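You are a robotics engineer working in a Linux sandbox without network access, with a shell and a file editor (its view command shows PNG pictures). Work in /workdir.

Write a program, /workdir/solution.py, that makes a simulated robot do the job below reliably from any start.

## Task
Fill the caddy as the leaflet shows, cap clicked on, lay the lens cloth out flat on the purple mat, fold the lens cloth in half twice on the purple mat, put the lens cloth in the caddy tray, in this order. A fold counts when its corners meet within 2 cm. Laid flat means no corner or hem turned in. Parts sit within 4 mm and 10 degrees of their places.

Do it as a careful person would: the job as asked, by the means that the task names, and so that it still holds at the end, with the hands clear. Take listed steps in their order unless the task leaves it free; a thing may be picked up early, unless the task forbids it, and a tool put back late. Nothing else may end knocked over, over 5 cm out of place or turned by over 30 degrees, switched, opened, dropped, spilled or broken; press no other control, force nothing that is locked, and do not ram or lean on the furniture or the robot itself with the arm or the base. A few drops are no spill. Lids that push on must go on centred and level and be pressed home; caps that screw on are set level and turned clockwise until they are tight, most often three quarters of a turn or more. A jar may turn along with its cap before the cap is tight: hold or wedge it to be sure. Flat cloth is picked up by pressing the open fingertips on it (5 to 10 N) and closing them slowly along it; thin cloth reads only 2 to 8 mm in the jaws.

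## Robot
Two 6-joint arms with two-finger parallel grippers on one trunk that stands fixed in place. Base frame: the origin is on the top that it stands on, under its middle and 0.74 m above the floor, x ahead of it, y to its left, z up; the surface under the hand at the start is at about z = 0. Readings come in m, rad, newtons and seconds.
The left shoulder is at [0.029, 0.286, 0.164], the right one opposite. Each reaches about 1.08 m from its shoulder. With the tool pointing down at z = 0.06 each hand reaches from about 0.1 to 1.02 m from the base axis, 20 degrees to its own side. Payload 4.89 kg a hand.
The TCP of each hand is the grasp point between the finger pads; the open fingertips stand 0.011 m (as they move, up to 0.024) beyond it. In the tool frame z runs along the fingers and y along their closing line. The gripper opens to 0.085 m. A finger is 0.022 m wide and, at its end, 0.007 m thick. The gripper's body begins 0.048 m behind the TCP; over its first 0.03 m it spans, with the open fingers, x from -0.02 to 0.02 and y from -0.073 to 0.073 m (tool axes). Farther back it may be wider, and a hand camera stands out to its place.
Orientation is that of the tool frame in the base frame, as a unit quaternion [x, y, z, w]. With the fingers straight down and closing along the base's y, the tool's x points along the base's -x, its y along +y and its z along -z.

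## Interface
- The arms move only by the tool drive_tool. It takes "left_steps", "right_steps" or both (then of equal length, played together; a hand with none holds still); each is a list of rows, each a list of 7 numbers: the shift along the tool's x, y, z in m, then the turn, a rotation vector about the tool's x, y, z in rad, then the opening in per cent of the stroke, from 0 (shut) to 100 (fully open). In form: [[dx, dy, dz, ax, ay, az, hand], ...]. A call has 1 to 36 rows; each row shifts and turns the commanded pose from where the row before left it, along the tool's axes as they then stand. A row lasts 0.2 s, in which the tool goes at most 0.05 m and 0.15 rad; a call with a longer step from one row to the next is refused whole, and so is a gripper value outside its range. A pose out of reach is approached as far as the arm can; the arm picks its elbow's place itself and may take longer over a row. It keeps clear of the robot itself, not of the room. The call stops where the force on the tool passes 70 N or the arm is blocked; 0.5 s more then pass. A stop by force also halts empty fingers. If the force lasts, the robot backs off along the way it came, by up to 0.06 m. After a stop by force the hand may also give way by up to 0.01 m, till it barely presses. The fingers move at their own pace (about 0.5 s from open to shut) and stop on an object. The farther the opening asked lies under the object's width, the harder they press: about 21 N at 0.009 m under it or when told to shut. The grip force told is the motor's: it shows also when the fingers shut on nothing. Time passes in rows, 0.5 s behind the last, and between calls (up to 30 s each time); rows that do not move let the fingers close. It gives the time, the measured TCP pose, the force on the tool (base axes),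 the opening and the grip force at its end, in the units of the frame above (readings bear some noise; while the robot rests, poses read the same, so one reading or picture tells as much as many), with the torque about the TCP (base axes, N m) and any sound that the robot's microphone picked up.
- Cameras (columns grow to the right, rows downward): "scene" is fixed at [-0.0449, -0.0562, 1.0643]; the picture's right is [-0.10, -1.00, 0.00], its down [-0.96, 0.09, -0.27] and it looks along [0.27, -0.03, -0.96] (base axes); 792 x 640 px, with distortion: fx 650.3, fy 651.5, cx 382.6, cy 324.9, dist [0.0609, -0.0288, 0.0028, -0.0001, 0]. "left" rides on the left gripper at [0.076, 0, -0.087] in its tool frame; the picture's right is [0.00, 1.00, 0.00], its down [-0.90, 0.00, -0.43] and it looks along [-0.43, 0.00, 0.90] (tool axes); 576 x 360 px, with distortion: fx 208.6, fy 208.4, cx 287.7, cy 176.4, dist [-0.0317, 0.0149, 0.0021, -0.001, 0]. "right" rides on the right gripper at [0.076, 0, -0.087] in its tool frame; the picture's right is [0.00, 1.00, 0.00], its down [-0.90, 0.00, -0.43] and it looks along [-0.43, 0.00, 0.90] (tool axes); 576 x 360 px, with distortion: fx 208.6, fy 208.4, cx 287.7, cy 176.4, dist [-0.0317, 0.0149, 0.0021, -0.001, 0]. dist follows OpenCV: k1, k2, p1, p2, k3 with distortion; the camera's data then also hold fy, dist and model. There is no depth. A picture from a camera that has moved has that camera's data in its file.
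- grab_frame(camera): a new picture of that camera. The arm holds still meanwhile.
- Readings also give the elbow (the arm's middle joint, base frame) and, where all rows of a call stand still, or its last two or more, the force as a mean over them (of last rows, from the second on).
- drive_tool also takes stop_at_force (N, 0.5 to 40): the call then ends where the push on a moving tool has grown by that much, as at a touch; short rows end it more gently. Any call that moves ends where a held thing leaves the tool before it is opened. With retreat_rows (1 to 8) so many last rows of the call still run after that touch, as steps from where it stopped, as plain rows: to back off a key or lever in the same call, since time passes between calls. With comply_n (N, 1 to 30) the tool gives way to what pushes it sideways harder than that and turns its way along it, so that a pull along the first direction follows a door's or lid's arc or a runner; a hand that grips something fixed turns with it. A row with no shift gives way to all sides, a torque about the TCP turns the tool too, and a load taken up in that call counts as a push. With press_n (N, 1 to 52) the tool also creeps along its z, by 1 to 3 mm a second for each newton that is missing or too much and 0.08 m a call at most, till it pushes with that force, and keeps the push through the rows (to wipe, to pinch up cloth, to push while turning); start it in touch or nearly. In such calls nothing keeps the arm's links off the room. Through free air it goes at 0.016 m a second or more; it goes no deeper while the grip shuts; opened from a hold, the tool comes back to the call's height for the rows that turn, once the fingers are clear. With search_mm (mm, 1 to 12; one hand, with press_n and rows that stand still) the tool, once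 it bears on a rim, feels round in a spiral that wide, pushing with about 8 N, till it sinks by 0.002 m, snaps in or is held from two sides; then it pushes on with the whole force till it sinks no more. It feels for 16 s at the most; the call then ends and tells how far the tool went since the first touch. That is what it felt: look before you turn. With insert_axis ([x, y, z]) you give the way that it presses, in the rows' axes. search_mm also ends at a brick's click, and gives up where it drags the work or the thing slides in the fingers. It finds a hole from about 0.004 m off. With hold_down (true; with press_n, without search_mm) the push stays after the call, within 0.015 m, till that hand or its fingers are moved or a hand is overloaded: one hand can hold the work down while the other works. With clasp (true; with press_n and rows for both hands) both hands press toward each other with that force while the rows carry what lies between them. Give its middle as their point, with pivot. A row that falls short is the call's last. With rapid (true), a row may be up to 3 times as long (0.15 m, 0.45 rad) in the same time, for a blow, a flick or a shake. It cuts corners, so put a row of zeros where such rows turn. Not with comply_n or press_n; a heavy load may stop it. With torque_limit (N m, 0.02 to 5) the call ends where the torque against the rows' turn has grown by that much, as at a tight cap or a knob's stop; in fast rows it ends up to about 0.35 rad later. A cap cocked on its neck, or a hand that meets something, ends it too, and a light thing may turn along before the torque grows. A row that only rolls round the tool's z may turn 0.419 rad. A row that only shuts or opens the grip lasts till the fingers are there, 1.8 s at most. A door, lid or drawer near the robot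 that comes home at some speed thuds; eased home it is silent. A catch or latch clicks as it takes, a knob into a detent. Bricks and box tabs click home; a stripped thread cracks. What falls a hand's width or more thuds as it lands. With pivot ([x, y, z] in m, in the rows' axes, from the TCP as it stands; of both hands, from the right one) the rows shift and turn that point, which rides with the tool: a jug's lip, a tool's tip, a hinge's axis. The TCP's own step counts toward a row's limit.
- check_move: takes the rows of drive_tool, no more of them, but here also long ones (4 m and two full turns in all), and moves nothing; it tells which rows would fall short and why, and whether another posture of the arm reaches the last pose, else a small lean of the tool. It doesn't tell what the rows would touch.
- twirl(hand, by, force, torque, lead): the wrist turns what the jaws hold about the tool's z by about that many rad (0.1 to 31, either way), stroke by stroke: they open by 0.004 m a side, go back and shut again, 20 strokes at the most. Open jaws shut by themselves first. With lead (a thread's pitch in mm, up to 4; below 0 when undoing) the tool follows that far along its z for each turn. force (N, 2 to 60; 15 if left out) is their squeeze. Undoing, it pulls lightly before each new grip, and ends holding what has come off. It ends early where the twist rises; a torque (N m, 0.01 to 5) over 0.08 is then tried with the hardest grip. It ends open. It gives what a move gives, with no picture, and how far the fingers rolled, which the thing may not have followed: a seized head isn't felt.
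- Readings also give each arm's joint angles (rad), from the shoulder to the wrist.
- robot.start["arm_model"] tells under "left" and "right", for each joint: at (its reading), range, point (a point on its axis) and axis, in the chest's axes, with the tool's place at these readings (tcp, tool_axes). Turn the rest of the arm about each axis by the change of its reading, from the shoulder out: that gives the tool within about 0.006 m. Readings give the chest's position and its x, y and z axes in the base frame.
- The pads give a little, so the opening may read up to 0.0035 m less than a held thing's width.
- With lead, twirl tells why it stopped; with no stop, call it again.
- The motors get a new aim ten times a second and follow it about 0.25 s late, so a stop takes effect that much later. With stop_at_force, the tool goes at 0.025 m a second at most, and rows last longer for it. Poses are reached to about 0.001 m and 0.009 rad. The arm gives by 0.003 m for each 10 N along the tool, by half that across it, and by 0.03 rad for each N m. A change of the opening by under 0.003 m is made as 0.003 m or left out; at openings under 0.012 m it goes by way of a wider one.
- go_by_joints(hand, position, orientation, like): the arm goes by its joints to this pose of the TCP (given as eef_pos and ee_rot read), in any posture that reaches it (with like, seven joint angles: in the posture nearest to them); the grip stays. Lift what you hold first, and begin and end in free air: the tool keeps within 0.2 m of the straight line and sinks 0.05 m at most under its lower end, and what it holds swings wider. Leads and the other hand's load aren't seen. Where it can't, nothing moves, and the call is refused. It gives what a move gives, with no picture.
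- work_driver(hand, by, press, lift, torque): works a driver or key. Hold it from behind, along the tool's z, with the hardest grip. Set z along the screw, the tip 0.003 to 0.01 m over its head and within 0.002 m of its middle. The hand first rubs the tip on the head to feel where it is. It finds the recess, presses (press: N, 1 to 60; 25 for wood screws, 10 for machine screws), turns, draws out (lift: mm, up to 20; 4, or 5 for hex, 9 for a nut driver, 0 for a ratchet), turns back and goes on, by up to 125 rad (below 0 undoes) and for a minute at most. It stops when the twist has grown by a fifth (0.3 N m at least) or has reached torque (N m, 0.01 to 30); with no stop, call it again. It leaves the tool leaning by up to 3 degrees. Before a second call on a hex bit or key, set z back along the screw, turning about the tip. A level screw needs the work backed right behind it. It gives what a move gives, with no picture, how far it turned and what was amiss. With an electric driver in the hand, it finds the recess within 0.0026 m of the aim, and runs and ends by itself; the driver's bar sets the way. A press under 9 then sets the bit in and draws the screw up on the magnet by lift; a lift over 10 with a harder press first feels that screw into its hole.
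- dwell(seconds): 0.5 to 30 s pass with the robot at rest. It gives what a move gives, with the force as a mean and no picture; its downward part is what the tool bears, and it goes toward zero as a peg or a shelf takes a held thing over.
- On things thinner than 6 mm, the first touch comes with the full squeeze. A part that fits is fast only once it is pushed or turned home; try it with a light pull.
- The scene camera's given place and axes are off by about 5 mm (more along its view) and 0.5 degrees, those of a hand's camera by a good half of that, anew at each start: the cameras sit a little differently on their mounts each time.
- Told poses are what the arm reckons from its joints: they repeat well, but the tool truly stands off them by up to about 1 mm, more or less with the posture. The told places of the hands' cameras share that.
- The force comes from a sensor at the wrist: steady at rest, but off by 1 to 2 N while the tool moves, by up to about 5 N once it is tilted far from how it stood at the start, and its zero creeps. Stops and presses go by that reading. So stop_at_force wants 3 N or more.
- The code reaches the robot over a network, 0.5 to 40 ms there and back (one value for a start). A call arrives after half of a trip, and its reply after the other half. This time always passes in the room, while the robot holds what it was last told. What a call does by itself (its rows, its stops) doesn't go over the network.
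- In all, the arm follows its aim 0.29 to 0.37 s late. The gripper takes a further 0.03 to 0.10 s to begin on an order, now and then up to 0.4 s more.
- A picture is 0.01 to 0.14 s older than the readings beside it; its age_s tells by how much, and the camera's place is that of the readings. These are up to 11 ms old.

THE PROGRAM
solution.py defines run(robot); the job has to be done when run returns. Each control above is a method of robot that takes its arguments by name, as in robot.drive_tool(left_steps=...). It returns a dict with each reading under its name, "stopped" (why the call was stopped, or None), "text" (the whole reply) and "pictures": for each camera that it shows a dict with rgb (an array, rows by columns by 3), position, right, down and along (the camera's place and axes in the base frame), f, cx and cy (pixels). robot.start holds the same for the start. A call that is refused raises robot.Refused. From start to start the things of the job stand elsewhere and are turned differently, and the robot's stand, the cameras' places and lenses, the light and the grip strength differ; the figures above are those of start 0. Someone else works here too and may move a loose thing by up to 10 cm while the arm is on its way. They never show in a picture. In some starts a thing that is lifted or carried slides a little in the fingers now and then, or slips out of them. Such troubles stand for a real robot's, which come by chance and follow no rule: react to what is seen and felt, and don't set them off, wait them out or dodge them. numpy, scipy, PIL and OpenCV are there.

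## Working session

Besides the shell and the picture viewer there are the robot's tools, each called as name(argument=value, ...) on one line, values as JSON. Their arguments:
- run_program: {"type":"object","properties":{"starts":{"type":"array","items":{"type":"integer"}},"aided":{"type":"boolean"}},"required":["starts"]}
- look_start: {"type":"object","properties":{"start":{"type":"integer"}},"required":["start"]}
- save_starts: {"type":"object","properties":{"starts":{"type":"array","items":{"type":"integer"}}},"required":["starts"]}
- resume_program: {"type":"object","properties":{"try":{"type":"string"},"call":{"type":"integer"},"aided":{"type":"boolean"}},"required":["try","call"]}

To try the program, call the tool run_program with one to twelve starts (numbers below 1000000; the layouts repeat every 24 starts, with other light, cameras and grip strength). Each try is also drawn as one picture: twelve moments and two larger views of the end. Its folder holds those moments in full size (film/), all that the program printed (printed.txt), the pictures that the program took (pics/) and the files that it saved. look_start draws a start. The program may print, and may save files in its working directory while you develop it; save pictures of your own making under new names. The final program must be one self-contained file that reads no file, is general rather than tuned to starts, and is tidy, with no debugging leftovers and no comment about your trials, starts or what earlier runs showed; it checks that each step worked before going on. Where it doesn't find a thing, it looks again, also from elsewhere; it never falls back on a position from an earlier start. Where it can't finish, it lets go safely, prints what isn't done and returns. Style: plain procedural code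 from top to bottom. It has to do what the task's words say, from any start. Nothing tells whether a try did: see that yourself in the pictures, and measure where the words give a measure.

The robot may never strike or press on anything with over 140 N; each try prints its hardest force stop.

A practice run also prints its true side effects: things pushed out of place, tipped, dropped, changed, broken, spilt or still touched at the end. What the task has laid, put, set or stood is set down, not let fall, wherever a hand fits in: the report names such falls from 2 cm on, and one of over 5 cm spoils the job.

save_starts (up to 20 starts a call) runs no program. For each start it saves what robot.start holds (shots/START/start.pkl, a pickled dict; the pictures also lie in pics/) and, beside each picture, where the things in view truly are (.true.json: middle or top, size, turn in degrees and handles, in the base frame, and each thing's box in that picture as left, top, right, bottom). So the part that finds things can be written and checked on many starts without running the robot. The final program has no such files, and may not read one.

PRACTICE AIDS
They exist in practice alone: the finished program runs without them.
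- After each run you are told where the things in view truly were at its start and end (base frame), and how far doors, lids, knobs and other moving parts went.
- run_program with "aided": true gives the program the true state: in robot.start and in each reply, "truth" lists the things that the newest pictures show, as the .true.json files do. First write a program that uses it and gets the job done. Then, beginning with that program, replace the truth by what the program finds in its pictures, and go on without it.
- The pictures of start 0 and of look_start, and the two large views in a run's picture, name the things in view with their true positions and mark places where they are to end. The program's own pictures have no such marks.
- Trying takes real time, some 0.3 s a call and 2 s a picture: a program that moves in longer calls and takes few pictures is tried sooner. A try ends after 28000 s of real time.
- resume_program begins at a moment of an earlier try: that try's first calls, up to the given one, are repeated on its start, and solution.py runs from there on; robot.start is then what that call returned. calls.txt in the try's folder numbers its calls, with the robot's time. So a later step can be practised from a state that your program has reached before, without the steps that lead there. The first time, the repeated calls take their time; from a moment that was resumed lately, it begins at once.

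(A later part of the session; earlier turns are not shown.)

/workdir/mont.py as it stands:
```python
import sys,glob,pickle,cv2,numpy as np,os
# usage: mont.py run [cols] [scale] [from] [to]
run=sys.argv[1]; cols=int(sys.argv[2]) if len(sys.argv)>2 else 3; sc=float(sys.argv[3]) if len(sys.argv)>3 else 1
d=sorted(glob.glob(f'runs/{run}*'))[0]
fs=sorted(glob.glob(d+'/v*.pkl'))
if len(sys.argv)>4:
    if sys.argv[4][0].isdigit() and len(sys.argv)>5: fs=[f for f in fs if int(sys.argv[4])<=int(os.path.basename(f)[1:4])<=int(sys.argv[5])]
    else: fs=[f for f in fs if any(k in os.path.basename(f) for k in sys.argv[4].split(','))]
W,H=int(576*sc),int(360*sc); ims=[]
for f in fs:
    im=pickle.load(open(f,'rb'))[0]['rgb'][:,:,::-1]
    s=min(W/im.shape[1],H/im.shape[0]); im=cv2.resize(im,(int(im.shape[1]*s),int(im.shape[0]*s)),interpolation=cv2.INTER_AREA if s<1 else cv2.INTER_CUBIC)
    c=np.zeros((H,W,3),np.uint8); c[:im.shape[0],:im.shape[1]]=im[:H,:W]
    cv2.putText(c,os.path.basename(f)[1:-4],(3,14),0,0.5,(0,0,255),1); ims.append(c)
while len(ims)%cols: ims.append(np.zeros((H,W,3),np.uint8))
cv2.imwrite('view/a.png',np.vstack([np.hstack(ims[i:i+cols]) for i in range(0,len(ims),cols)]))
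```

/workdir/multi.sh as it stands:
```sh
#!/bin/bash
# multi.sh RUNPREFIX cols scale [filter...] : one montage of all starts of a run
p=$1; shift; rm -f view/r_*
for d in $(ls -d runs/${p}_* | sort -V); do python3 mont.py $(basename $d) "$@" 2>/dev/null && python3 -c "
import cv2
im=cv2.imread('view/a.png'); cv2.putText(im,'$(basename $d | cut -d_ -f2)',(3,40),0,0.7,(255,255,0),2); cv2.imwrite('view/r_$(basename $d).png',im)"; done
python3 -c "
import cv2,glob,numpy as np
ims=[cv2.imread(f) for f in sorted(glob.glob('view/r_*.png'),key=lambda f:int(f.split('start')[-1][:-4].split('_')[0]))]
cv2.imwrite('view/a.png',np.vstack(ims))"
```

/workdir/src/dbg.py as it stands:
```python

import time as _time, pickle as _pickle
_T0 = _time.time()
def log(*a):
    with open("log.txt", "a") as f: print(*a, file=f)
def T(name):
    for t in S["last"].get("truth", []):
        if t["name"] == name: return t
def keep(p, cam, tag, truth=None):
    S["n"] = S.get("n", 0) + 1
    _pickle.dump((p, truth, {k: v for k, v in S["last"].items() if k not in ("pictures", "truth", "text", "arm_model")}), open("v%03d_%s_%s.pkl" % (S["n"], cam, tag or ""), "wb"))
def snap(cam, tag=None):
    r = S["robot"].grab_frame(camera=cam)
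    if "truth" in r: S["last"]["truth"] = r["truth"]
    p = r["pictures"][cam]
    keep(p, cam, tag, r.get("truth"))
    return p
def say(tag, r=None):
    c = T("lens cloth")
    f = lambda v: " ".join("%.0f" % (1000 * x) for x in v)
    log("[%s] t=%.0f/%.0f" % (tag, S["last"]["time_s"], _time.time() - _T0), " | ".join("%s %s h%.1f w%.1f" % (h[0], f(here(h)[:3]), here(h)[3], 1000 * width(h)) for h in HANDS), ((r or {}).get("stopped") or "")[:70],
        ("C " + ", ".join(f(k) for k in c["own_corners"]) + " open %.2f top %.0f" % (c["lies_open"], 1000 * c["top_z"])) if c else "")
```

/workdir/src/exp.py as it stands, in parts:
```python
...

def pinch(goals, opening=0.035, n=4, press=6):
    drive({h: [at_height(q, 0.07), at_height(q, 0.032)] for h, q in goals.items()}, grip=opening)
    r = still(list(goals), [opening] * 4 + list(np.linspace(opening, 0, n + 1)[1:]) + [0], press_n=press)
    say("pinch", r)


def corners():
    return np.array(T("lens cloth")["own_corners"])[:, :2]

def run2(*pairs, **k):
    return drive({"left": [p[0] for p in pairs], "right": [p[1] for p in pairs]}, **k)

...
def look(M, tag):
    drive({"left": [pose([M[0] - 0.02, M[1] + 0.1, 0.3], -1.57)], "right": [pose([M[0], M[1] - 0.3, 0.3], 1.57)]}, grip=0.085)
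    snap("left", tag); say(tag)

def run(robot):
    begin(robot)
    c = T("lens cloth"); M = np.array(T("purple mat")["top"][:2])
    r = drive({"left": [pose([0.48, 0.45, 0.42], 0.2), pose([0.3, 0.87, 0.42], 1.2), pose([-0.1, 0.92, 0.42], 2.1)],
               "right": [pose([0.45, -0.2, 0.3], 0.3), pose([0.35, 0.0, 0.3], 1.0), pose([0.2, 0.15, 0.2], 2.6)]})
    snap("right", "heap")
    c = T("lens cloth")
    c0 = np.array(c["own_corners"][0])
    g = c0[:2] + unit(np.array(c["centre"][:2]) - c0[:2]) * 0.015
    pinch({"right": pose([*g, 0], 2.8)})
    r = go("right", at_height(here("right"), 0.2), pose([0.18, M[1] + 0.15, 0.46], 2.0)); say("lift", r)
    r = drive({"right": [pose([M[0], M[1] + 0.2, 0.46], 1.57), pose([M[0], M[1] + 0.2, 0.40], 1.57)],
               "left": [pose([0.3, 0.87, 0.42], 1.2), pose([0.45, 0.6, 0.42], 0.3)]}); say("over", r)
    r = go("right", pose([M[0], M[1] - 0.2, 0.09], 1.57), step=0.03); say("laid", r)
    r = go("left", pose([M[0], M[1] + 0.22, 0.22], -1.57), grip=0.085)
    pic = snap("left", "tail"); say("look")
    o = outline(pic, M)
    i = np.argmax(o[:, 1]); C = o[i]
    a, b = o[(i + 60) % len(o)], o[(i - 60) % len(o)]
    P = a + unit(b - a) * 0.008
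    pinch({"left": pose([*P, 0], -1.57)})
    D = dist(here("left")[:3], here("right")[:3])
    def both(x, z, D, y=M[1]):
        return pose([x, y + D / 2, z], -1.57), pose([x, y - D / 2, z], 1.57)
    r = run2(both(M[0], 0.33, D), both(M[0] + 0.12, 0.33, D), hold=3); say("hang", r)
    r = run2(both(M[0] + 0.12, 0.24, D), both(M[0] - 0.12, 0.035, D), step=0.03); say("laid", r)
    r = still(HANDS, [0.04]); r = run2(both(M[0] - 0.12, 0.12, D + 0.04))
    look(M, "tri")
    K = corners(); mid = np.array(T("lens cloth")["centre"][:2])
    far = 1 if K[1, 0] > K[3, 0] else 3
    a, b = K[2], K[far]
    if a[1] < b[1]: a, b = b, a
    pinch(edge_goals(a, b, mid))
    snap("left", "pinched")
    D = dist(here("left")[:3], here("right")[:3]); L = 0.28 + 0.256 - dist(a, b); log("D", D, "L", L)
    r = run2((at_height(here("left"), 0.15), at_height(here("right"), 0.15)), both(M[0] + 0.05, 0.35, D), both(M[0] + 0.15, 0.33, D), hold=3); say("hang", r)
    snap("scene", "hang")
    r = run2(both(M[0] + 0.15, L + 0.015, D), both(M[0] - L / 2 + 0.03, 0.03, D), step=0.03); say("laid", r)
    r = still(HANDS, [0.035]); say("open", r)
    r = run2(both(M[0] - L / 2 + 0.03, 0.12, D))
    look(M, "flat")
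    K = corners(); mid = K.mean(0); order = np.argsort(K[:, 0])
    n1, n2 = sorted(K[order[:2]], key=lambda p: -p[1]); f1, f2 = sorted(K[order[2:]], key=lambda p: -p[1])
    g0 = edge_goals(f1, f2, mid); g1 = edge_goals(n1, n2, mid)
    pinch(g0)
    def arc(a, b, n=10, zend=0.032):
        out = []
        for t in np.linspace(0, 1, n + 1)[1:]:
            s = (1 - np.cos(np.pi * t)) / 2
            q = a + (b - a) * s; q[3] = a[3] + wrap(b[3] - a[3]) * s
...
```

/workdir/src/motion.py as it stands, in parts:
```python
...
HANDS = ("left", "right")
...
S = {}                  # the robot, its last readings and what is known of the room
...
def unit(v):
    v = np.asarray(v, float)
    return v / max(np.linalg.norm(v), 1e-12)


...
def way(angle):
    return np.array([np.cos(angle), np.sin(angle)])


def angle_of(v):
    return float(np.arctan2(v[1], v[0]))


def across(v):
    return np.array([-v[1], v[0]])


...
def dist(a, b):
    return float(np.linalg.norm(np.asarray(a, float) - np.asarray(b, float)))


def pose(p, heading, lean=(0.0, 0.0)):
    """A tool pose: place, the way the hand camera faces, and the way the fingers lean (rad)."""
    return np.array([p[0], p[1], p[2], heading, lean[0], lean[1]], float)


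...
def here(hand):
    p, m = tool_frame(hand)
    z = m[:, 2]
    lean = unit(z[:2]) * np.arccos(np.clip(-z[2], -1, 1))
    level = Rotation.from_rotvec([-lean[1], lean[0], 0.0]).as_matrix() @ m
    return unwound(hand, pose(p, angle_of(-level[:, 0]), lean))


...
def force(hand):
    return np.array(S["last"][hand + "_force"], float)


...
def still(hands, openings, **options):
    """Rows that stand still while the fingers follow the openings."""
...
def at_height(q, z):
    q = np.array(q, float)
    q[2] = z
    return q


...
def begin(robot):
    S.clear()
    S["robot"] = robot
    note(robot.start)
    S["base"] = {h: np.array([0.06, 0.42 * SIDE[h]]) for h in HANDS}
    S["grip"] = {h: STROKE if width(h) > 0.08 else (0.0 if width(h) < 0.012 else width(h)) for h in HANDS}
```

View /workdir/view/a.png

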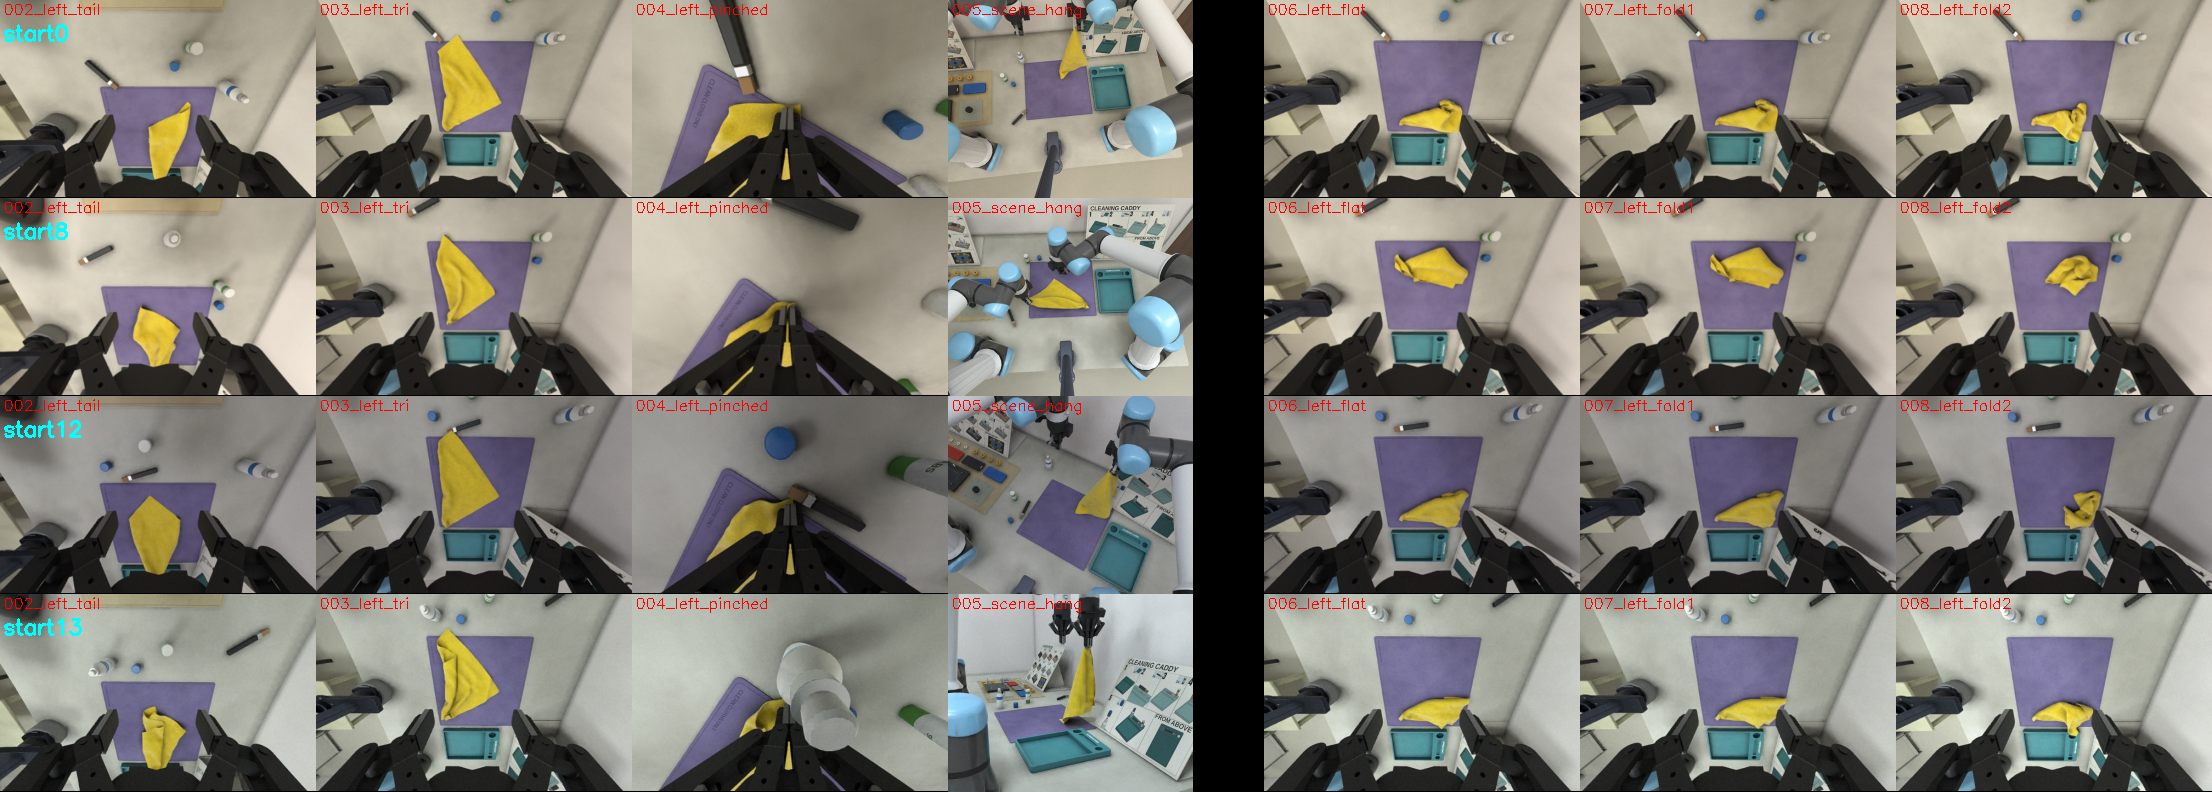

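```bash
cd /workdir
python3 - <<'E'
s=open('src/exp.py').read()
s=s.replace('''    r = still(list(goals), [opening] * 4 + list(np.linspace(opening, 0, n + 1)[1:]) + [0], press_n=press)
''','''    t0 = S["last"]["time_s"]
    still(list(goals), [opening] * 3, press_n=press); t1 = S["last"]["time_s"]; z = [here(h)[2] for h in goals]
    r = still(list(goals), list(np.linspace(opening, 0.014, n)[1:]) + [0, 0], press_n=press)
    log("press %.1f close %.1f" % (t1 - t0, S["last"]["time_s"] - t1), np.round(z, 4), [force(h).tolist() for h in goals], [S["last"][h + "_finger_force"] for h in goals])
''').replace('n=4, press','n=3, press')
s=s.replace('M = np.array(T("purple mat")["top"][:2])','M = np.array(T("cleaning caddy")["centre"][:2]) + [0.03, 0.292]')
a=s.index('    r = run2(both(M[0], 0.33, D), both(M[0] + 0.12'); b=s.index('    look(M, "tri")')
s=s[:a]+'''    def skew(s, z, D, a=0.62):
        u = way(np.pi / 2 - a); c = M + across(u) * -s
        return pose([*(c + u * D / 2), z], angle_of(-u)), pose([*(c - u * D / 2), z], angle_of(u))
    r = run2(both(M[0], 0.3, D), skew(0.14, 0.3, D), hold=2); say("hang", r)
    r = run2(skew(0.14, 0.24, D), skew(-0.035, 0.035, D), step=0.03); say("laid", r)
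    r = still(HANDS, [0.04]); r = run2(skew(-0.035, 0.12, D + 0.02))
'''+s[b:]
s=s[:s.index('    K = corners(); mid = K.mean(0); order')]
open('src/exp.py','w').write(s)
E
cat src/motion.py src/cam.py src/dbg.py src/exp.py > solution.py
```

```text
(no output)
```

run_program(starts=[0,12,13], aided=true)

```text
start 0: the program ran to its end; ended at 67 s after 30 calls; force stops 0; side effects: none; picture: runs/008_start0/film.png
truly, at the start (base frame, m): dust brush middle [0.181, 0.175, 0.007], turned -47.0 degrees; swab tube middle [0.405, 0.244, 0.036], turned -176.0 degrees; mist bottle middle [0.513, 0.146, 0.05], turned 71.0 degrees; mist bottle cap middle [0.371, 0.2, 0.013], turned 46.0 degrees; lens cloth middle [0.011, 0.238, 0.018], its own corners [[0.106, 0.191, 0.001], [0.103, 0.261, 0.008], [-0.064, 0.255, 0.001], [-0.033, 0.135, 0.001]], 28% lying open; purple mat top [0.33, -0.04, 0.002], turned -90.0 degrees; caddy tray top [0.272, -0.332, 0.004], turned -90.0 degrees; leaflet middle [0.592, -0.363, 0.133], turned -90.0 degrees; cleaning caddy middle [0.3, -0.332, 0.01], turned -90.0 degrees; thumb nut middle [0.435, 0.44, 0.009], turned -90.0 degrees; top pad middle [0.37, 0.415, 0.006], turned -90.0 degrees
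truly, at the end (base frame, m): dust brush middle [0.181, 0.175, 0.007], turned -47.0 degrees; swab tube middle [0.405, 0.244, 0.036], turned -176.0 degrees; mist bottle middle [0.513, 0.146, 0.05], turned 71.0 degrees; mist bottle cap middle [0.371, 0.2, 0.013], turned 46.0 degrees; lens cloth middle [0.264, -0.065, 0.01], its own corners [[0.377, -0.202, 0.012], [0.165, -0.146, 0.035], [0.2, 0.058, 0.014], [0.354, 0.059, 0.015]], 61% lying open; purple mat top [0.33, -0.04, 0.002], turned -90.0 degrees; caddy tray top [0.272, -0.332, 0.004], turned -90.0 degrees; cleaning caddy middle [0.3, -0.332, 0.01], turned -90.0 degrees; leaflet middle [0.592, -0.363, 0.133], turned -90.0 degrees

start 12: the program ran to its end; ended at 64 s after 30 calls; force stops 0; side effects: none; picture: runs/008_start12/film.png
truly, at the start (base frame, m): dust brush middle [0.33, 0.215, 0.007], turned -163.0 degrees; swab tube middle [0.353, 0.292, 0.036], turned -127.0 degrees; mist bottle middle [0.603, 0.243, 0.05], turned 133.0 degrees; mist bottle cap middle [0.247, 0.24, 0.013], turned 25.0 degrees; lens cloth middle [0.089, 0.232, 0.018], its own corners [[0.174, 0.18, 0.001], [0.178, 0.26, 0.011], [0.015, 0.239, 0.001], [0.046, 0.127, 0.001]], 27% lying open; purple mat top [0.38, 0.01, 0.002], turned -90.0 degrees; caddy tray top [0.322, -0.282, 0.004], turned -90.0 degrees; leaflet middle [0.632, -0.279, 0.133], turned -96.0 degrees; cleaning caddy middle [0.35, -0.282, 0.01], turned -90.0 degrees; thumb nut middle [0.485, 0.49, 0.009], turned -90.0 degrees; top pad middle [0.42, 0.465, 0.006], turned -90.0 degrees; thumb nut middle [0.485, 0.542, 0.009], turned -90.0 degrees; thumb nut middle [0.485, 0.594, 0.009], turned -90.0 degrees; leaflet middle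 [0.637, 0.68, 0.133], turned -90.0 degrees; new screen middle [0.42, 0.608, 0.01], turned -90.0 degrees; pressure plate middle [0.295, 0.48, 0.02], turned -90.0 degrees
truly, at the end (base frame, m): dust brush middle [0.33, 0.215, 0.007], turned -163.0 degrees; swab tube middle [0.353, 0.292, 0.036], turned -127.0 degrees; mist bottle middle [0.603, 0.243, 0.05], turned 133.0 degrees; mist bottle cap middle [0.247, 0.24, 0.013], turned 25.0 degrees; lens cloth middle [0.343, 0.044, 0.016], its own corners [[0.498, -0.02, 0.003], [0.384, 0.091, 0.019], [0.285, 0.115, 0.003], [0.351, 0.093, 0.006]], 31% lying open; purple mat top [0.38, 0.01, 0.002], turned -90.0 degrees; caddy tray top [0.322, -0.282, 0.004], turned -90.0 degrees; cleaning caddy middle [0.35, -0.282, 0.01], turned -90.0 degrees; leaflet middle [0.632, -0.279, 0.133], turned -96.0 degrees

start 13: the program ran to its end; ended at 67 s after 30 calls; force stops 0; side effects: none; picture: runs/008_start13/film.png
truly, at the start (base frame, m): dust brush middle [0.601, 0.299, 0.007], turned 33.0 degrees; swab tube middle [0.399, 0.284, 0.036], turned 16.0 degrees; mist bottle middle [0.251, 0.243, 0.05], turned 100.0 degrees; mist bottle cap middle [0.323, 0.232, 0.013], turned 168.0 degrees; lens cloth middle [0.09, 0.184, 0.017], its own corners [[0.184, 0.16, 0.006], [0.163, 0.239, 0.011], [0.002, 0.163, 0.001], [0.094, 0.082, 0.001]], 26% lying open; purple mat top [0.38, 0.01, 0.002], turned -90.0 degrees; caddy tray top [0.322, -0.282, 0.004], turned -90.0 degrees; leaflet middle [0.645, -0.35, 0.133], turned -90.0 degrees; thumb nut middle [0.485, 0.49, 0.009], turned -90.0 degrees; cleaning caddy middle [0.35, -0.282, 0.01], turned -90.0 degrees; thumb nut middle [0.485, 0.542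, 0.009], turned -90.0 degrees; top pad middle [0.42, 0.465, 0.006], turned -90.0 degrees; leaflet middle [0.637, 0.68, 0.133], turned -90.0 degrees; thumb nut middle [0.485, 0.594, 0.009], turned -90.0 degrees; new screen middle [0.42, 0.608, 0.01], turned -90.0 degrees; thumb nut middle [0.485, 0.646, 0.009], turned -90.0 degrees
truly, at the end (base frame, m): dust brush middle [0.601, 0.299, 0.007], turned 33.0 degrees; swab tube middle [0.399, 0.284, 0.036], turned 16.0 degrees; mist bottle middle [0.251, 0.243, 0.05], turned 100.0 degrees; mist bottle cap middle [0.323, 0.232, 0.013], turned 168.0 degrees; lens cloth middle [0.377, 0.054, 0.014], its own corners [[0.506, 0.047, 0.003], [0.448, 0.051, 0.008], [0.211, 0.093, 0.02], [0.388, 0.063, 0.005]], 34% lying open; purple mat top [0.38, 0.01, 0.002], turned -90.0 degrees; caddy tray top [0.322, -0.282, 0.004], turned -90.0 degrees; cleaning caddy middle [0.35, -0.282, 0.01], turned -90.0 degrees; leaflet middle [0.645, -0.35, 0.133], turned -90.0 degrees
```

```bash
cd /workdir; for d in $(ls -d runs/008*); do echo $d; tail -n +9 $d/log.txt | sed -E 's/ h-?[0-9.]+//g' | cut -c1-150; done; ./multi.sh 008 5 0.7 tail,tri,pinched,hang,flat
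```

```text
runs/008_start0
[hang] t=41/121 l 527 -6 297 w2.9 | r 362 -236 300 w2.5  C 352 -249 275, 468 -100 116, 531 48 243, 466 -89 163 open 0.21 top 306
[laid] t=44/132 l 383 96 37 w2.9 | r 220 -135 34 w2.5  C 211 -148 9, 416 -60 3, 397 134 3, 389 -29 7 open 0.44 top 40
[tri] t=49/144 l 310 59 300 w85.1 | r 330 -339 301 w85.1  C 195 -138 3, 416 -60 3, 399 135 3, 390 -29 7 open 0.48 top 29
press 1.2 close 2.5 [0.028  0.0285] [[0.8, 0.5, 9.8], [-1.3, -1.5, 5.4]] [20.4, 21.3]
[pinch] t=56/161 l 390 118 28 w2.5 | r 404 -46 29 w2.5  C 195 -138 3, 417 -60 3, 389 134 3, 401 -29 3 open 0.45 top 30
D 0.1645731752139455 L 0.3402603770311182
[hang] t=59/173 l 480 43 327 w2.5 | r 480 -121 328 w2.5  C 487 -202 80, 491 -149 289, 480 58 301, 499 56 101 open 0.13 top 316
[laid] t=63/189 l 191 42 31 w2.5 | r 192 -122 30 w2.5  C 377 -202 12, 216 -145 12, 191 56 5, 354 59 15 open 0.57 top 41
[open] t=64/191 l 190 42 30 w35.5 | r 192 -122 29 w35.5  C 377 -202 12, 220 -147 7, 209 55 5, 354 59 15 open 0.57 top 41
[flat] t=67/198 l 310 59 300 w85.1 | r 330 -340 301 w85.1  C 377 -202 12, 165 -146 35, 200 58 14, 354 59 15 open 0.61 top 40
runs/008_start12
[hang] t=36/111 l 574 41 297 w3.2 | r 413 -183 300 w2.4  C 403 -196 275, 509 -57 104, 573 90 258, 510 -20 173 open 0.21 top 309
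[laid] t=39/121 l 431 144 36 w3.2 | r 272 -82 34 w2.4  C 262 -95 9, 464 -21 3, 433 175 3, 429 43 5 open 0.44 top 46
[tri] t=43/130 l 362 109 300 w85.2 | r 381 -289 300 w85.2  C 245 -85 3, 464 -21 3, 435 177 3, 429 43 4 open 0.47 top 39
press 1.2 close 6.8 [0.0279 0.0268] [[3.2, -1.4, 6.2], [0.1, 0.1, 7.4]] [3.7, 8.3]
[pinch] t=53/169 l 425 158 28 w3.6 | r 451 -7 28 w7.9  C 247 -92 3, 465 -21 3, 431 176 3, 428 43 7 open 0.47 top 40
D 0.16787894448083715 L 0.3358875316228397
[hang] t=55/176 l 425 154 159 w3.6 | r 449 -13 158 w0.0 stopped in row 4 (right hand): the held thing left the tool; the comma C 261 -79 3, 476 26 3, 
[laid] t=60/193 l 242 94 30 w3.6 | r 242 -73 30 w0.0  C 498 -20 3, 384 92 18, 279 108 3, 351 93 5 open 0.30 top 47
[open] t=61/196 l 242 94 30 w35.5 | r 242 -73 30 w34.8  C 498 -20 3, 384 91 19, 284 114 3, 351 93 6 open 0.31 top 47
[flat] t=64/201 l 360 110 300 w85.2 | r 380 -290 300 w85.2  C 498 -20 3, 384 91 19, 285 115 3, 351 93 6 open 0.31 top 47
runs/008_start13
[hang] t=40/130 l 574 41 296 w2.3 | r 416 -182 300 w2.1  C 397 -208 274, 509 -51 129, 613 78 236, 502 -27 205 open 0.18 top 313
[laid] t=43/145 l 430 141 37 w2.3 | r 272 -79 37 w2.1  C 253 -104 10, 441 2 5, 476 176 3, 405 42 3 open 0.39 top 52
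[tri] t=48/159 l 360 110 300 w85.3 | r 379 -290 301 w85.3  C 252 -104 9, 441 2 5, 477 176 3, 405 42 3 open 0.42 top 43
press 1.2 close 2.3 [0.0271 0.0284] [[0.5, 0.1, 4.6], [-1.6, 0.2, 5.7]] [40.8, 33.1]
[pinch] t=54/174 l 462 161 28 w2.3 | r 433 20 28 w0.0  C 254 -97 12, 439 0 3, 465 177 6, 405 42 3 open 0.35 top 50
D 0.14426423673246255 L 0.35831488526046984
[hang] t=57/188 l 530 82 328 w2.3 | r 531 -62 327 w0.0  C 445 29 7, 558 74 89, 530 98 307, 525 101 116 open 0.12 top 317
[laid] t=62/204 l 231 81 31 w2.3 | r 230 -62 30 w0.0  C 506 47 3, 448 51 8, 231 97 10, 388 63 4 open 0.32 top 42
[open] t=64/209 l 231 81 33 w35.1 | r 230 -62 30 w34.8  C 506 47 3, 448 51 8, 248 98 3, 388 63 4 open 0.33 top 40
[flat] t=67/215 l 361 109 300 w85.3 | r 381 -289 300 w84.8  C 506 47 3, 448 51 8, 211 93 20, 388 63 5 open 0.34 top 42
```

View /workdir/view/a.png

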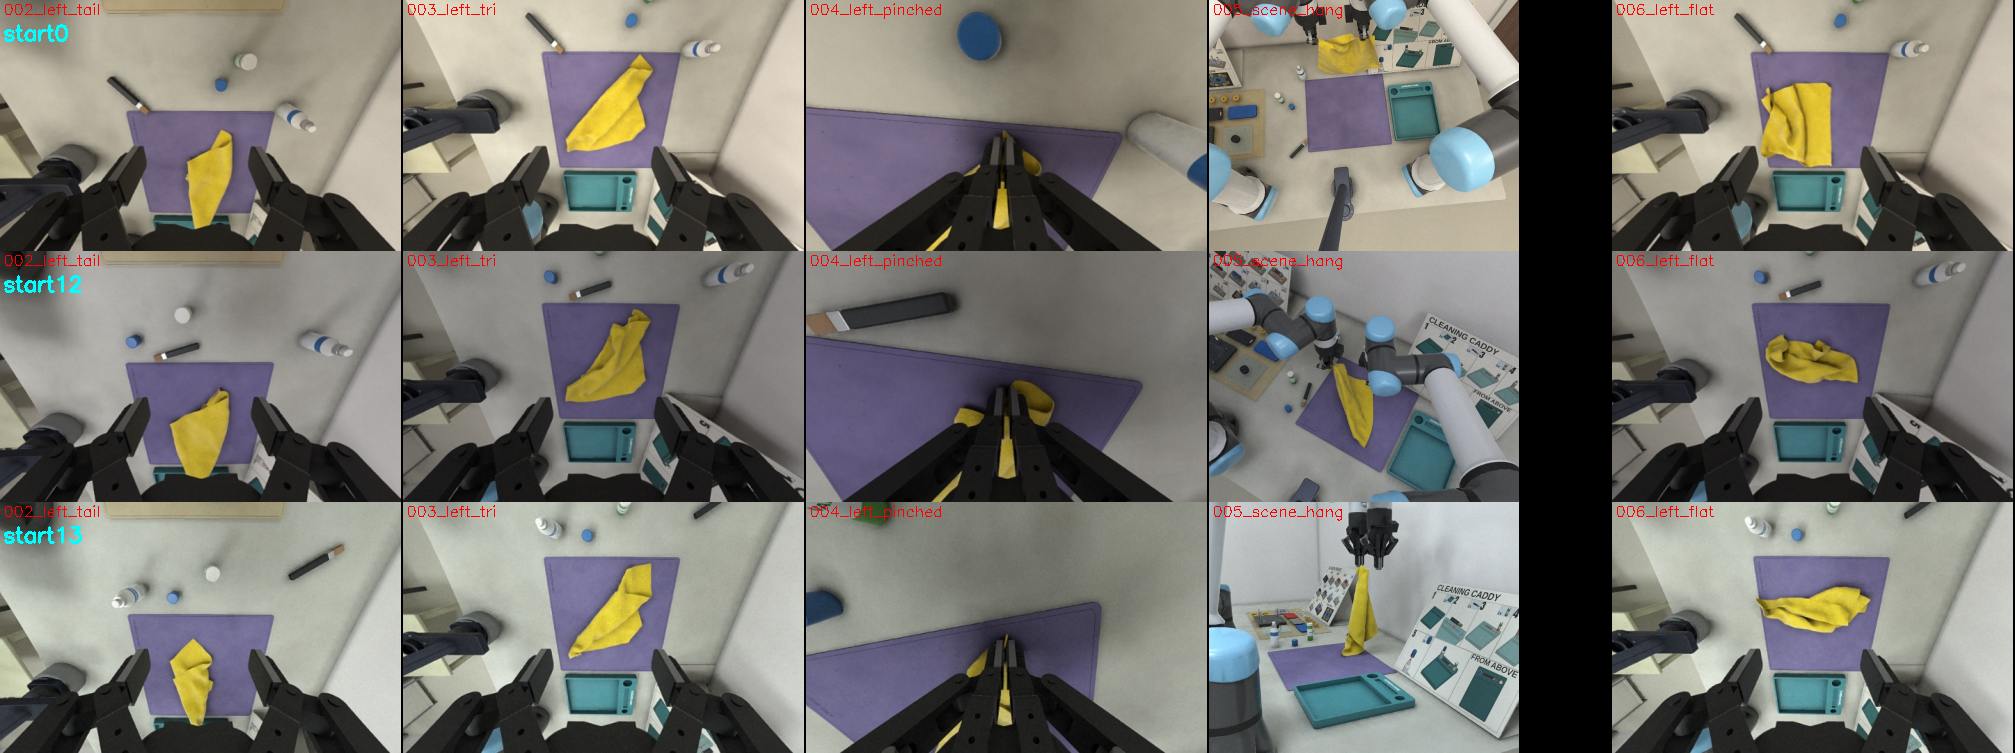

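```bash
cd /workdir; tail -8 runs/008_start0/calls.txt; python3 - <<'E'
s=open('src/exp.py').read()
head=s[:s.index('def run(robot)')]
open('src/head.py','w').write(head)
open('src/exp.py','w').write('''
def run(robot):
    begin(robot)
    M = np.array([0.33, -0.04])
    snap("scene")
    def both(x, z, D, y=M[1]):
        return pose([x, y + D / 2, z], -1.57), pose([x, y - D / 2, z], 1.57)
    for D in (0.20, 0.21, 0.22, 0.23, 0.235, 0.24, 0.245, 0.25):
        run2(both(0.48, 0.33, D), hold=2); say("D%.3f" % D); log(force("left"), force("right"), S["last"]["left_finger_force"], S["last"]["right_finger_force"])
        if abs(force("left")[1] - force("right")[1]) > 8: break
    D -= 0.005
    L = 0.28
    r = run2(both(M[0] + 0.17, L + 0.015, D), both(M[0] - L / 2 + 0.03, 0.03, D), step=0.03); say("laid", r)
    snap("left", "held")
    r = still(HANDS, [0.035]); say("open", r)
    r = run2(both(M[0] - L / 2 + 0.03, 0.12, D))
    look(M, "flat")
''')
E
cat src/motion.py src/cam.py src/dbg.py src/head.py src/exp.py > solution.py
```

```text
23 55.7 s grab_frame
24 59.1 s drive_tool
25 59.1 s grab_frame
26 62.9 s drive_tool
27 63.9 s drive_tool
28 65.2 s drive_tool
29 67.4 s drive_tool
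30 67.4 s grab_frame
```

resume_program(try="runs/008_start0", call=24, aided=true)

```text
start 0: the program ran to its end; ended at 71 s after 10 calls; force stops 0; side effects: none; picture: runs/009_start0/film.png
truly, at the start (base frame, m): dust brush middle [0.181, 0.175, 0.007], turned -47.0 degrees; swab tube middle [0.405, 0.244, 0.036], turned -176.0 degrees; mist bottle middle [0.513, 0.146, 0.05], turned 71.0 degrees; mist bottle cap middle [0.371, 0.2, 0.013], turned 46.0 degrees; lens cloth middle [0.011, 0.238, 0.018], its own corners [[0.106, 0.191, 0.001], [0.103, 0.261, 0.008], [-0.064, 0.255, 0.001], [-0.033, 0.135, 0.001]], 28% lying open; purple mat top [0.33, -0.04, 0.002], turned -90.0 degrees; caddy tray top [0.272, -0.332, 0.004], turned -90.0 degrees; leaflet middle [0.592, -0.363, 0.133], turned -90.0 degrees; cleaning caddy middle [0.3, -0.332, 0.01], turned -90.0 degrees; thumb nut middle [0.435, 0.44, 0.009], turned -90.0 degrees; top pad middle [0.37, 0.415, 0.006], turned -90.0 degrees
truly, at the end (base frame, m): dust brush middle [0.181, 0.175, 0.007], turned -47.0 degrees; swab tube middle [0.405, 0.244, 0.036], turned -176.0 degrees; mist bottle middle [0.513, 0.146, 0.05], turned 71.0 degrees; mist bottle cap middle [0.371, 0.2, 0.013], turned 46.0 degrees; lens cloth middle [0.298, -0.06, 0.007], its own corners [[0.446, -0.178, 0.013], [0.238, -0.177, 0.01], [0.234, 0.07, 0.009], [0.387, 0.045, 0.023]], 74% lying open; purple mat top [0.33, -0.04, 0.002], turned -90.0 degrees; caddy tray top [0.272, -0.332, 0.004], turned -90.0 degrees; cleaning caddy middle [0.3, -0.332, 0.01], turned -90.0 degrees; leaflet middle [0.592, -0.363, 0.133], turned -90.0 degrees
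```

```bash
cd /workdir; d=$(ls -d runs/009*); cat $d/log.txt | sed -E 's/ h-?[0-9.]+//g' | cut -c1-150; python3 mont.py 009 2 1.3 held,flat; tail -3 $d/calls.txt
```

```text
[D0.200] t=60/140 l 480 60 330 w2.5 | r 480 -140 330 w2.5  C 459 -203 78, 491 -167 291, 480 75 304, 498 47 102 open 0.11 top 318
[-0.6 -1.5  0.4] [-0.1  0.7  0.7] 20.8 20.9
[D0.210] t=62/143 l 479 64 331 w2.5 | r 480 -146 330 w2.5  C 459 -193 76, 491 -173 291, 480 79 305, 491 44 106 open 0.13 top 321
[-0.5 -2.3  0.2] [ 0.5  2.  -0.6] 20.2 21.0
[D0.220] t=63/146 l 480 69 329 w2.5 | r 480 -148 330 w2.5  C 468 -182 76, 493 -174 291, 480 84 304, 487 24 107 open 0.14 top 320
[-0.7 -6.8  0.4] [0.  5.4 0.1] 21.2 20.4
[laid] t=66/158 l 221 68 31 w2.5 | r 220 -150 32 w2.5  C 447 -177 12, 240 -181 5, 221 83 6, 387 45 23 open 0.71 top 28
[open] t=68/164 l 221 67 31 w35.2 | r 220 -149 33 w35.5  C 446 -178 13, 253 -177 4, 238 78 5, 387 45 23 open 0.69 top 26
[flat] t=71/171 l 311 60 300 w85.1 | r 332 -340 300 w85.1  C 446 -178 13, 238 -177 10, 234 70 9, 387 45 23 open 0.74 top 26
32 69.2 s drive_tool
33 71.2 s drive_tool
34 71.2 s grab_frame
```

View /workdir/view/a.png

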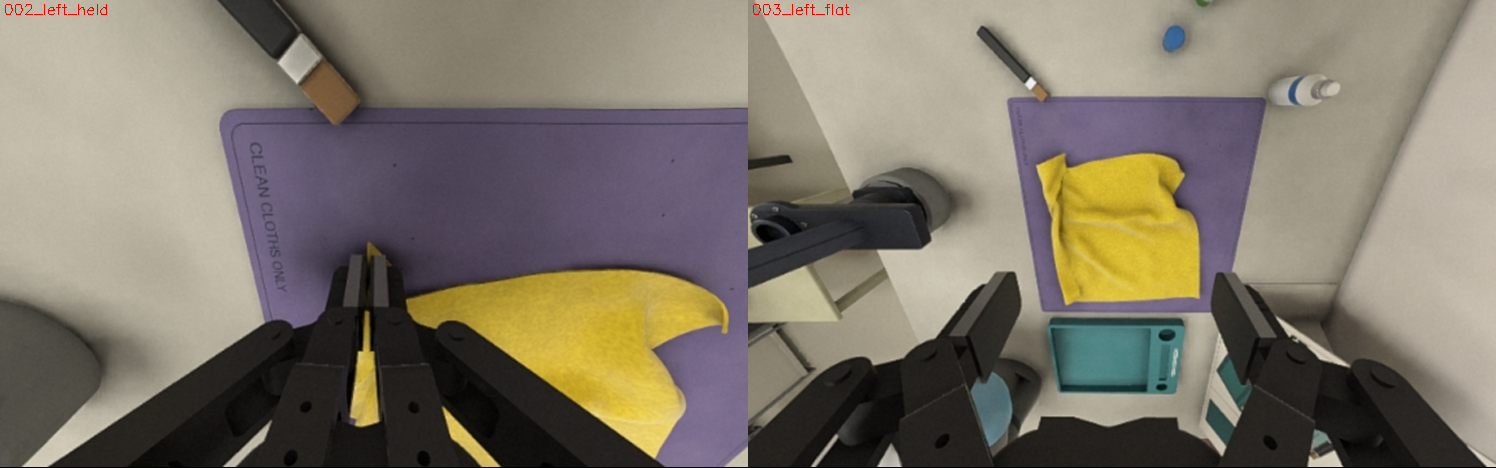

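```bash
cd /workdir; python3 - <<'E'
import pickle,cv2,numpy as np,glob
def L(f): return pickle.load(open(glob.glob(f)[0],'rb'))[0]['rgb'][:,:,::-1]
a=L('runs/009_start0/v001*')[40:220,240:480]
b=L('runs/009_start0/v003*')[90:270,170:410]
c=L('runs/007_start12/v003*')[55:235,170:410]
d=L('runs/006_start0/v006*')[100:280,170:410]
f=lambda x:cv2.resize(x,None,fx=3,fy=3,interpolation=cv2.INTER_CUBIC)
cv2.imwrite('view/a.png',np.vstack([np.hstack([f(a),f(b)]),np.hstack([f(c),f(d)])]))
E
```

```text
(no output)
```

View /workdir/view/a.png

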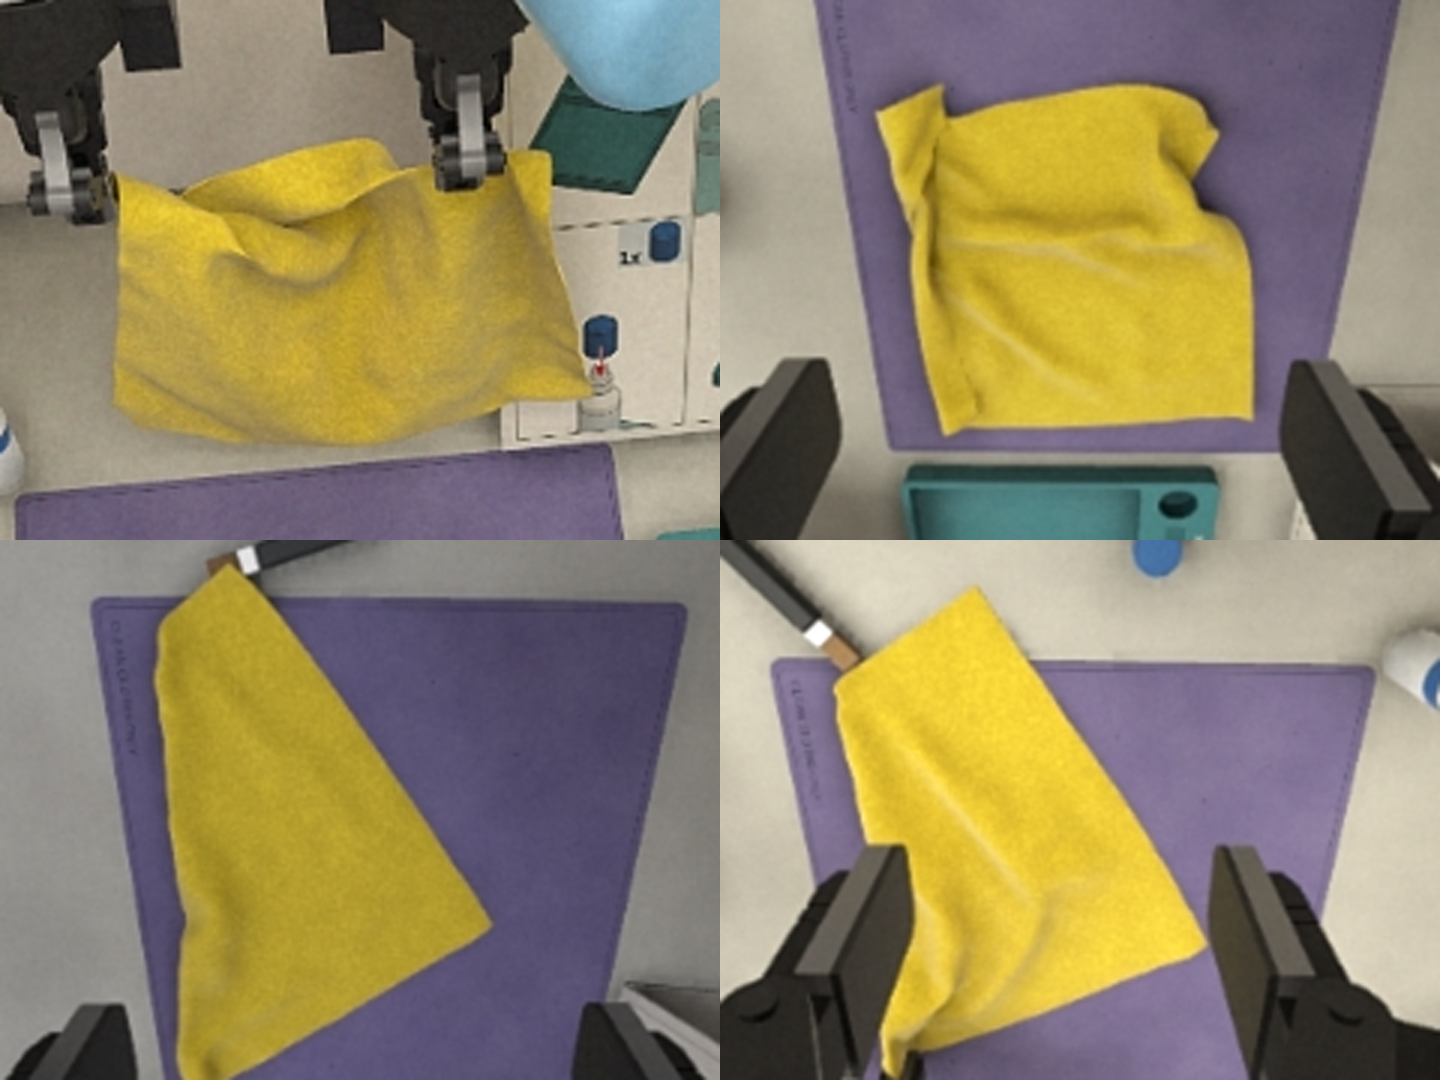

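```bash
cd /workdir
python3 - <<'E'
s=open('src/head.py').read()
s+='''
def both(x, z, D, y, turn=0.0):
    return pose([x, y + D / 2, z], -1.57 + turn), pose([x, y - D / 2, z], 1.57 - turn)

def taut(x, z, D, y, turn):
    run2(both(x, z, D - 0.02, y, turn), hold=2)
    f0 = force("right")[1] - force("left")[1]
    r = run2(both(x, z, D + 0.08, y, turn), stop_at_force=3.0, step=0.004)
    say("taut", r); log(force("left"), force("right"))
    return dist(here("left")[:3], here("right")[:3])
'''
open('src/head.py','w').write(s)
open('src/exp.py','w').write('''
def run(robot):
    begin(robot)
    M = np.array([0.33, -0.04])
    snap("left")
    K = corners(); mid = K.mean(0)
    def diag(c, n, d=0.018): return pose([*(c + unit(n) * d), 0], angle_of(n))
    pinch({"left": diag(K[3], [-0.7, -0.7], 0.012), "right": diag(K[0], [-0.7, 0.7])}, opening=0.03, n=4)
    snap("right", "pinched")
    run2((at_height(here("left"), 0.2), at_height(here("right"), 0.2)))
    turn = 0.6
    D = taut(0.42, 0.34, 0.21, M[1] + 0.02, turn) - 0.003
    snap("scene", "hang")
    L = 0.27
    r = run2(both(M[0] + 0.2, L + 0.03, D, M[1] + 0.04, turn), both(M[0] - L / 2 + 0.05, 0.05, D, M[1], turn), both(M[0] - L / 2 + 0.015, 0.03, D, M[1], turn), step=0.03); say("laid", r)
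    snap("left", "held")
    r = still(HANDS, [0.03]); say("open", r)
    r = run2(both(M[0] - L / 2 + 0.015, 0.12, D, M[1], turn))
    look(M, "flat")
''')
E
cat src/motion.py src/cam.py src/dbg.py src/head.py src/exp.py > solution.py
```

```text
(no output)
```

resume_program(try="runs/009_start0", call=34, aided=true)

```text
start 0: the program ran to its end; ended at 94 s after 15 calls; force stops 0; side effects: none; picture: runs/010_start0/film.png
truly, at the start (base frame, m): dust brush middle [0.181, 0.175, 0.007], turned -47.0 degrees; swab tube middle [0.405, 0.244, 0.036], turned -176.0 degrees; mist bottle middle [0.513, 0.146, 0.05], turned 71.0 degrees; mist bottle cap middle [0.371, 0.2, 0.013], turned 46.0 degrees; lens cloth middle [0.011, 0.238, 0.018], its own corners [[0.106, 0.191, 0.001], [0.103, 0.261, 0.008], [-0.064, 0.255, 0.001], [-0.033, 0.135, 0.001]], 28% lying open; purple mat top [0.33, -0.04, 0.002], turned -90.0 degrees; caddy tray top [0.272, -0.332, 0.004], turned -90.0 degrees; leaflet middle [0.592, -0.363, 0.133], turned -90.0 degrees; cleaning caddy middle [0.3, -0.332, 0.01], turned -90.0 degrees; thumb nut middle [0.435, 0.44, 0.009], turned -90.0 degrees; top pad middle [0.37, 0.415, 0.006], turned -90.0 degrees
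truly, at the end (base frame, m): dust brush middle [0.181, 0.175, 0.007], turned -47.0 degrees; swab tube middle [0.405, 0.244, 0.036], turned -176.0 degrees; mist bottle middle [0.513, 0.146, 0.05], turned 71.0 degrees; mist bottle cap middle [0.371, 0.2, 0.013], turned 46.0 degrees; lens cloth middle [0.382, -0.146, 0.015], its own corners [[0.19, -0.186, 0.009], [0.456, -0.171, 0.005], [0.371, -0.099, 0.003], [0.455, -0.19, 0.005]], 31% lying open; purple mat top [0.33, -0.04, 0.002], turned -90.0 degrees; caddy tray top [0.272, -0.332, 0.004], turned -90.0 degrees; cleaning caddy middle [0.3, -0.332, 0.01], turned -90.0 degrees; leaflet middle [0.592, -0.363, 0.133], turned -90.0 degrees
```

```bash
cd /workdir; d=$(ls -d runs/010*); cat $d/log.txt | sed -E 's/ h-?[0-9.]+//g' | cut -c1-190; python3 mont.py 010 2 1.2 pinched,hang,held,flat; tail -1 $d/calls.txt
```

```text
press 1.2 close 3.6 [0.0272 0.0276] [[-0.2, -1.0, 4.3], [0.3, -0.9, 5.9]] [14.4, 20.8]
[pinch] t=78/76 l 378 36 28 w0.0 | r 434 -167 28 w2.5  C 446 -180 11, 247 -177 11, 236 68 10, 397 49 15 open 0.71 top 27
[taut] t=86/103 l 421 124 340 w0.0 | r 420 -166 340 w2.1  C 410 -181 322, 437 -180 81, 349 -88 3, 453 -211 96 open 0.15 top 323
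[-0.2 -0.8  0.2] [ 0.  -0.4  0. ]
[laid] t=90/124 l 210 104 31 w0.0 | r 210 -183 32 w2.5  C 199 -199 14, 456 -170 5, 371 -99 3, 455 -190 6 open 0.30 top 60
[open] t=91/129 l 210 104 31 w30.0 | r 210 -183 31 w30.4  C 202 -202 16, 456 -171 5, 371 -99 3, 455 -190 5 open 0.31 top 59
[flat] t=94/135 l 311 60 300 w84.7 | r 330 -340 299 w85.1  C 190 -186 9, 456 -171 5, 371 -99 3, 455 -190 5 open 0.31 top 59
49 94.1 s grab_frame
```

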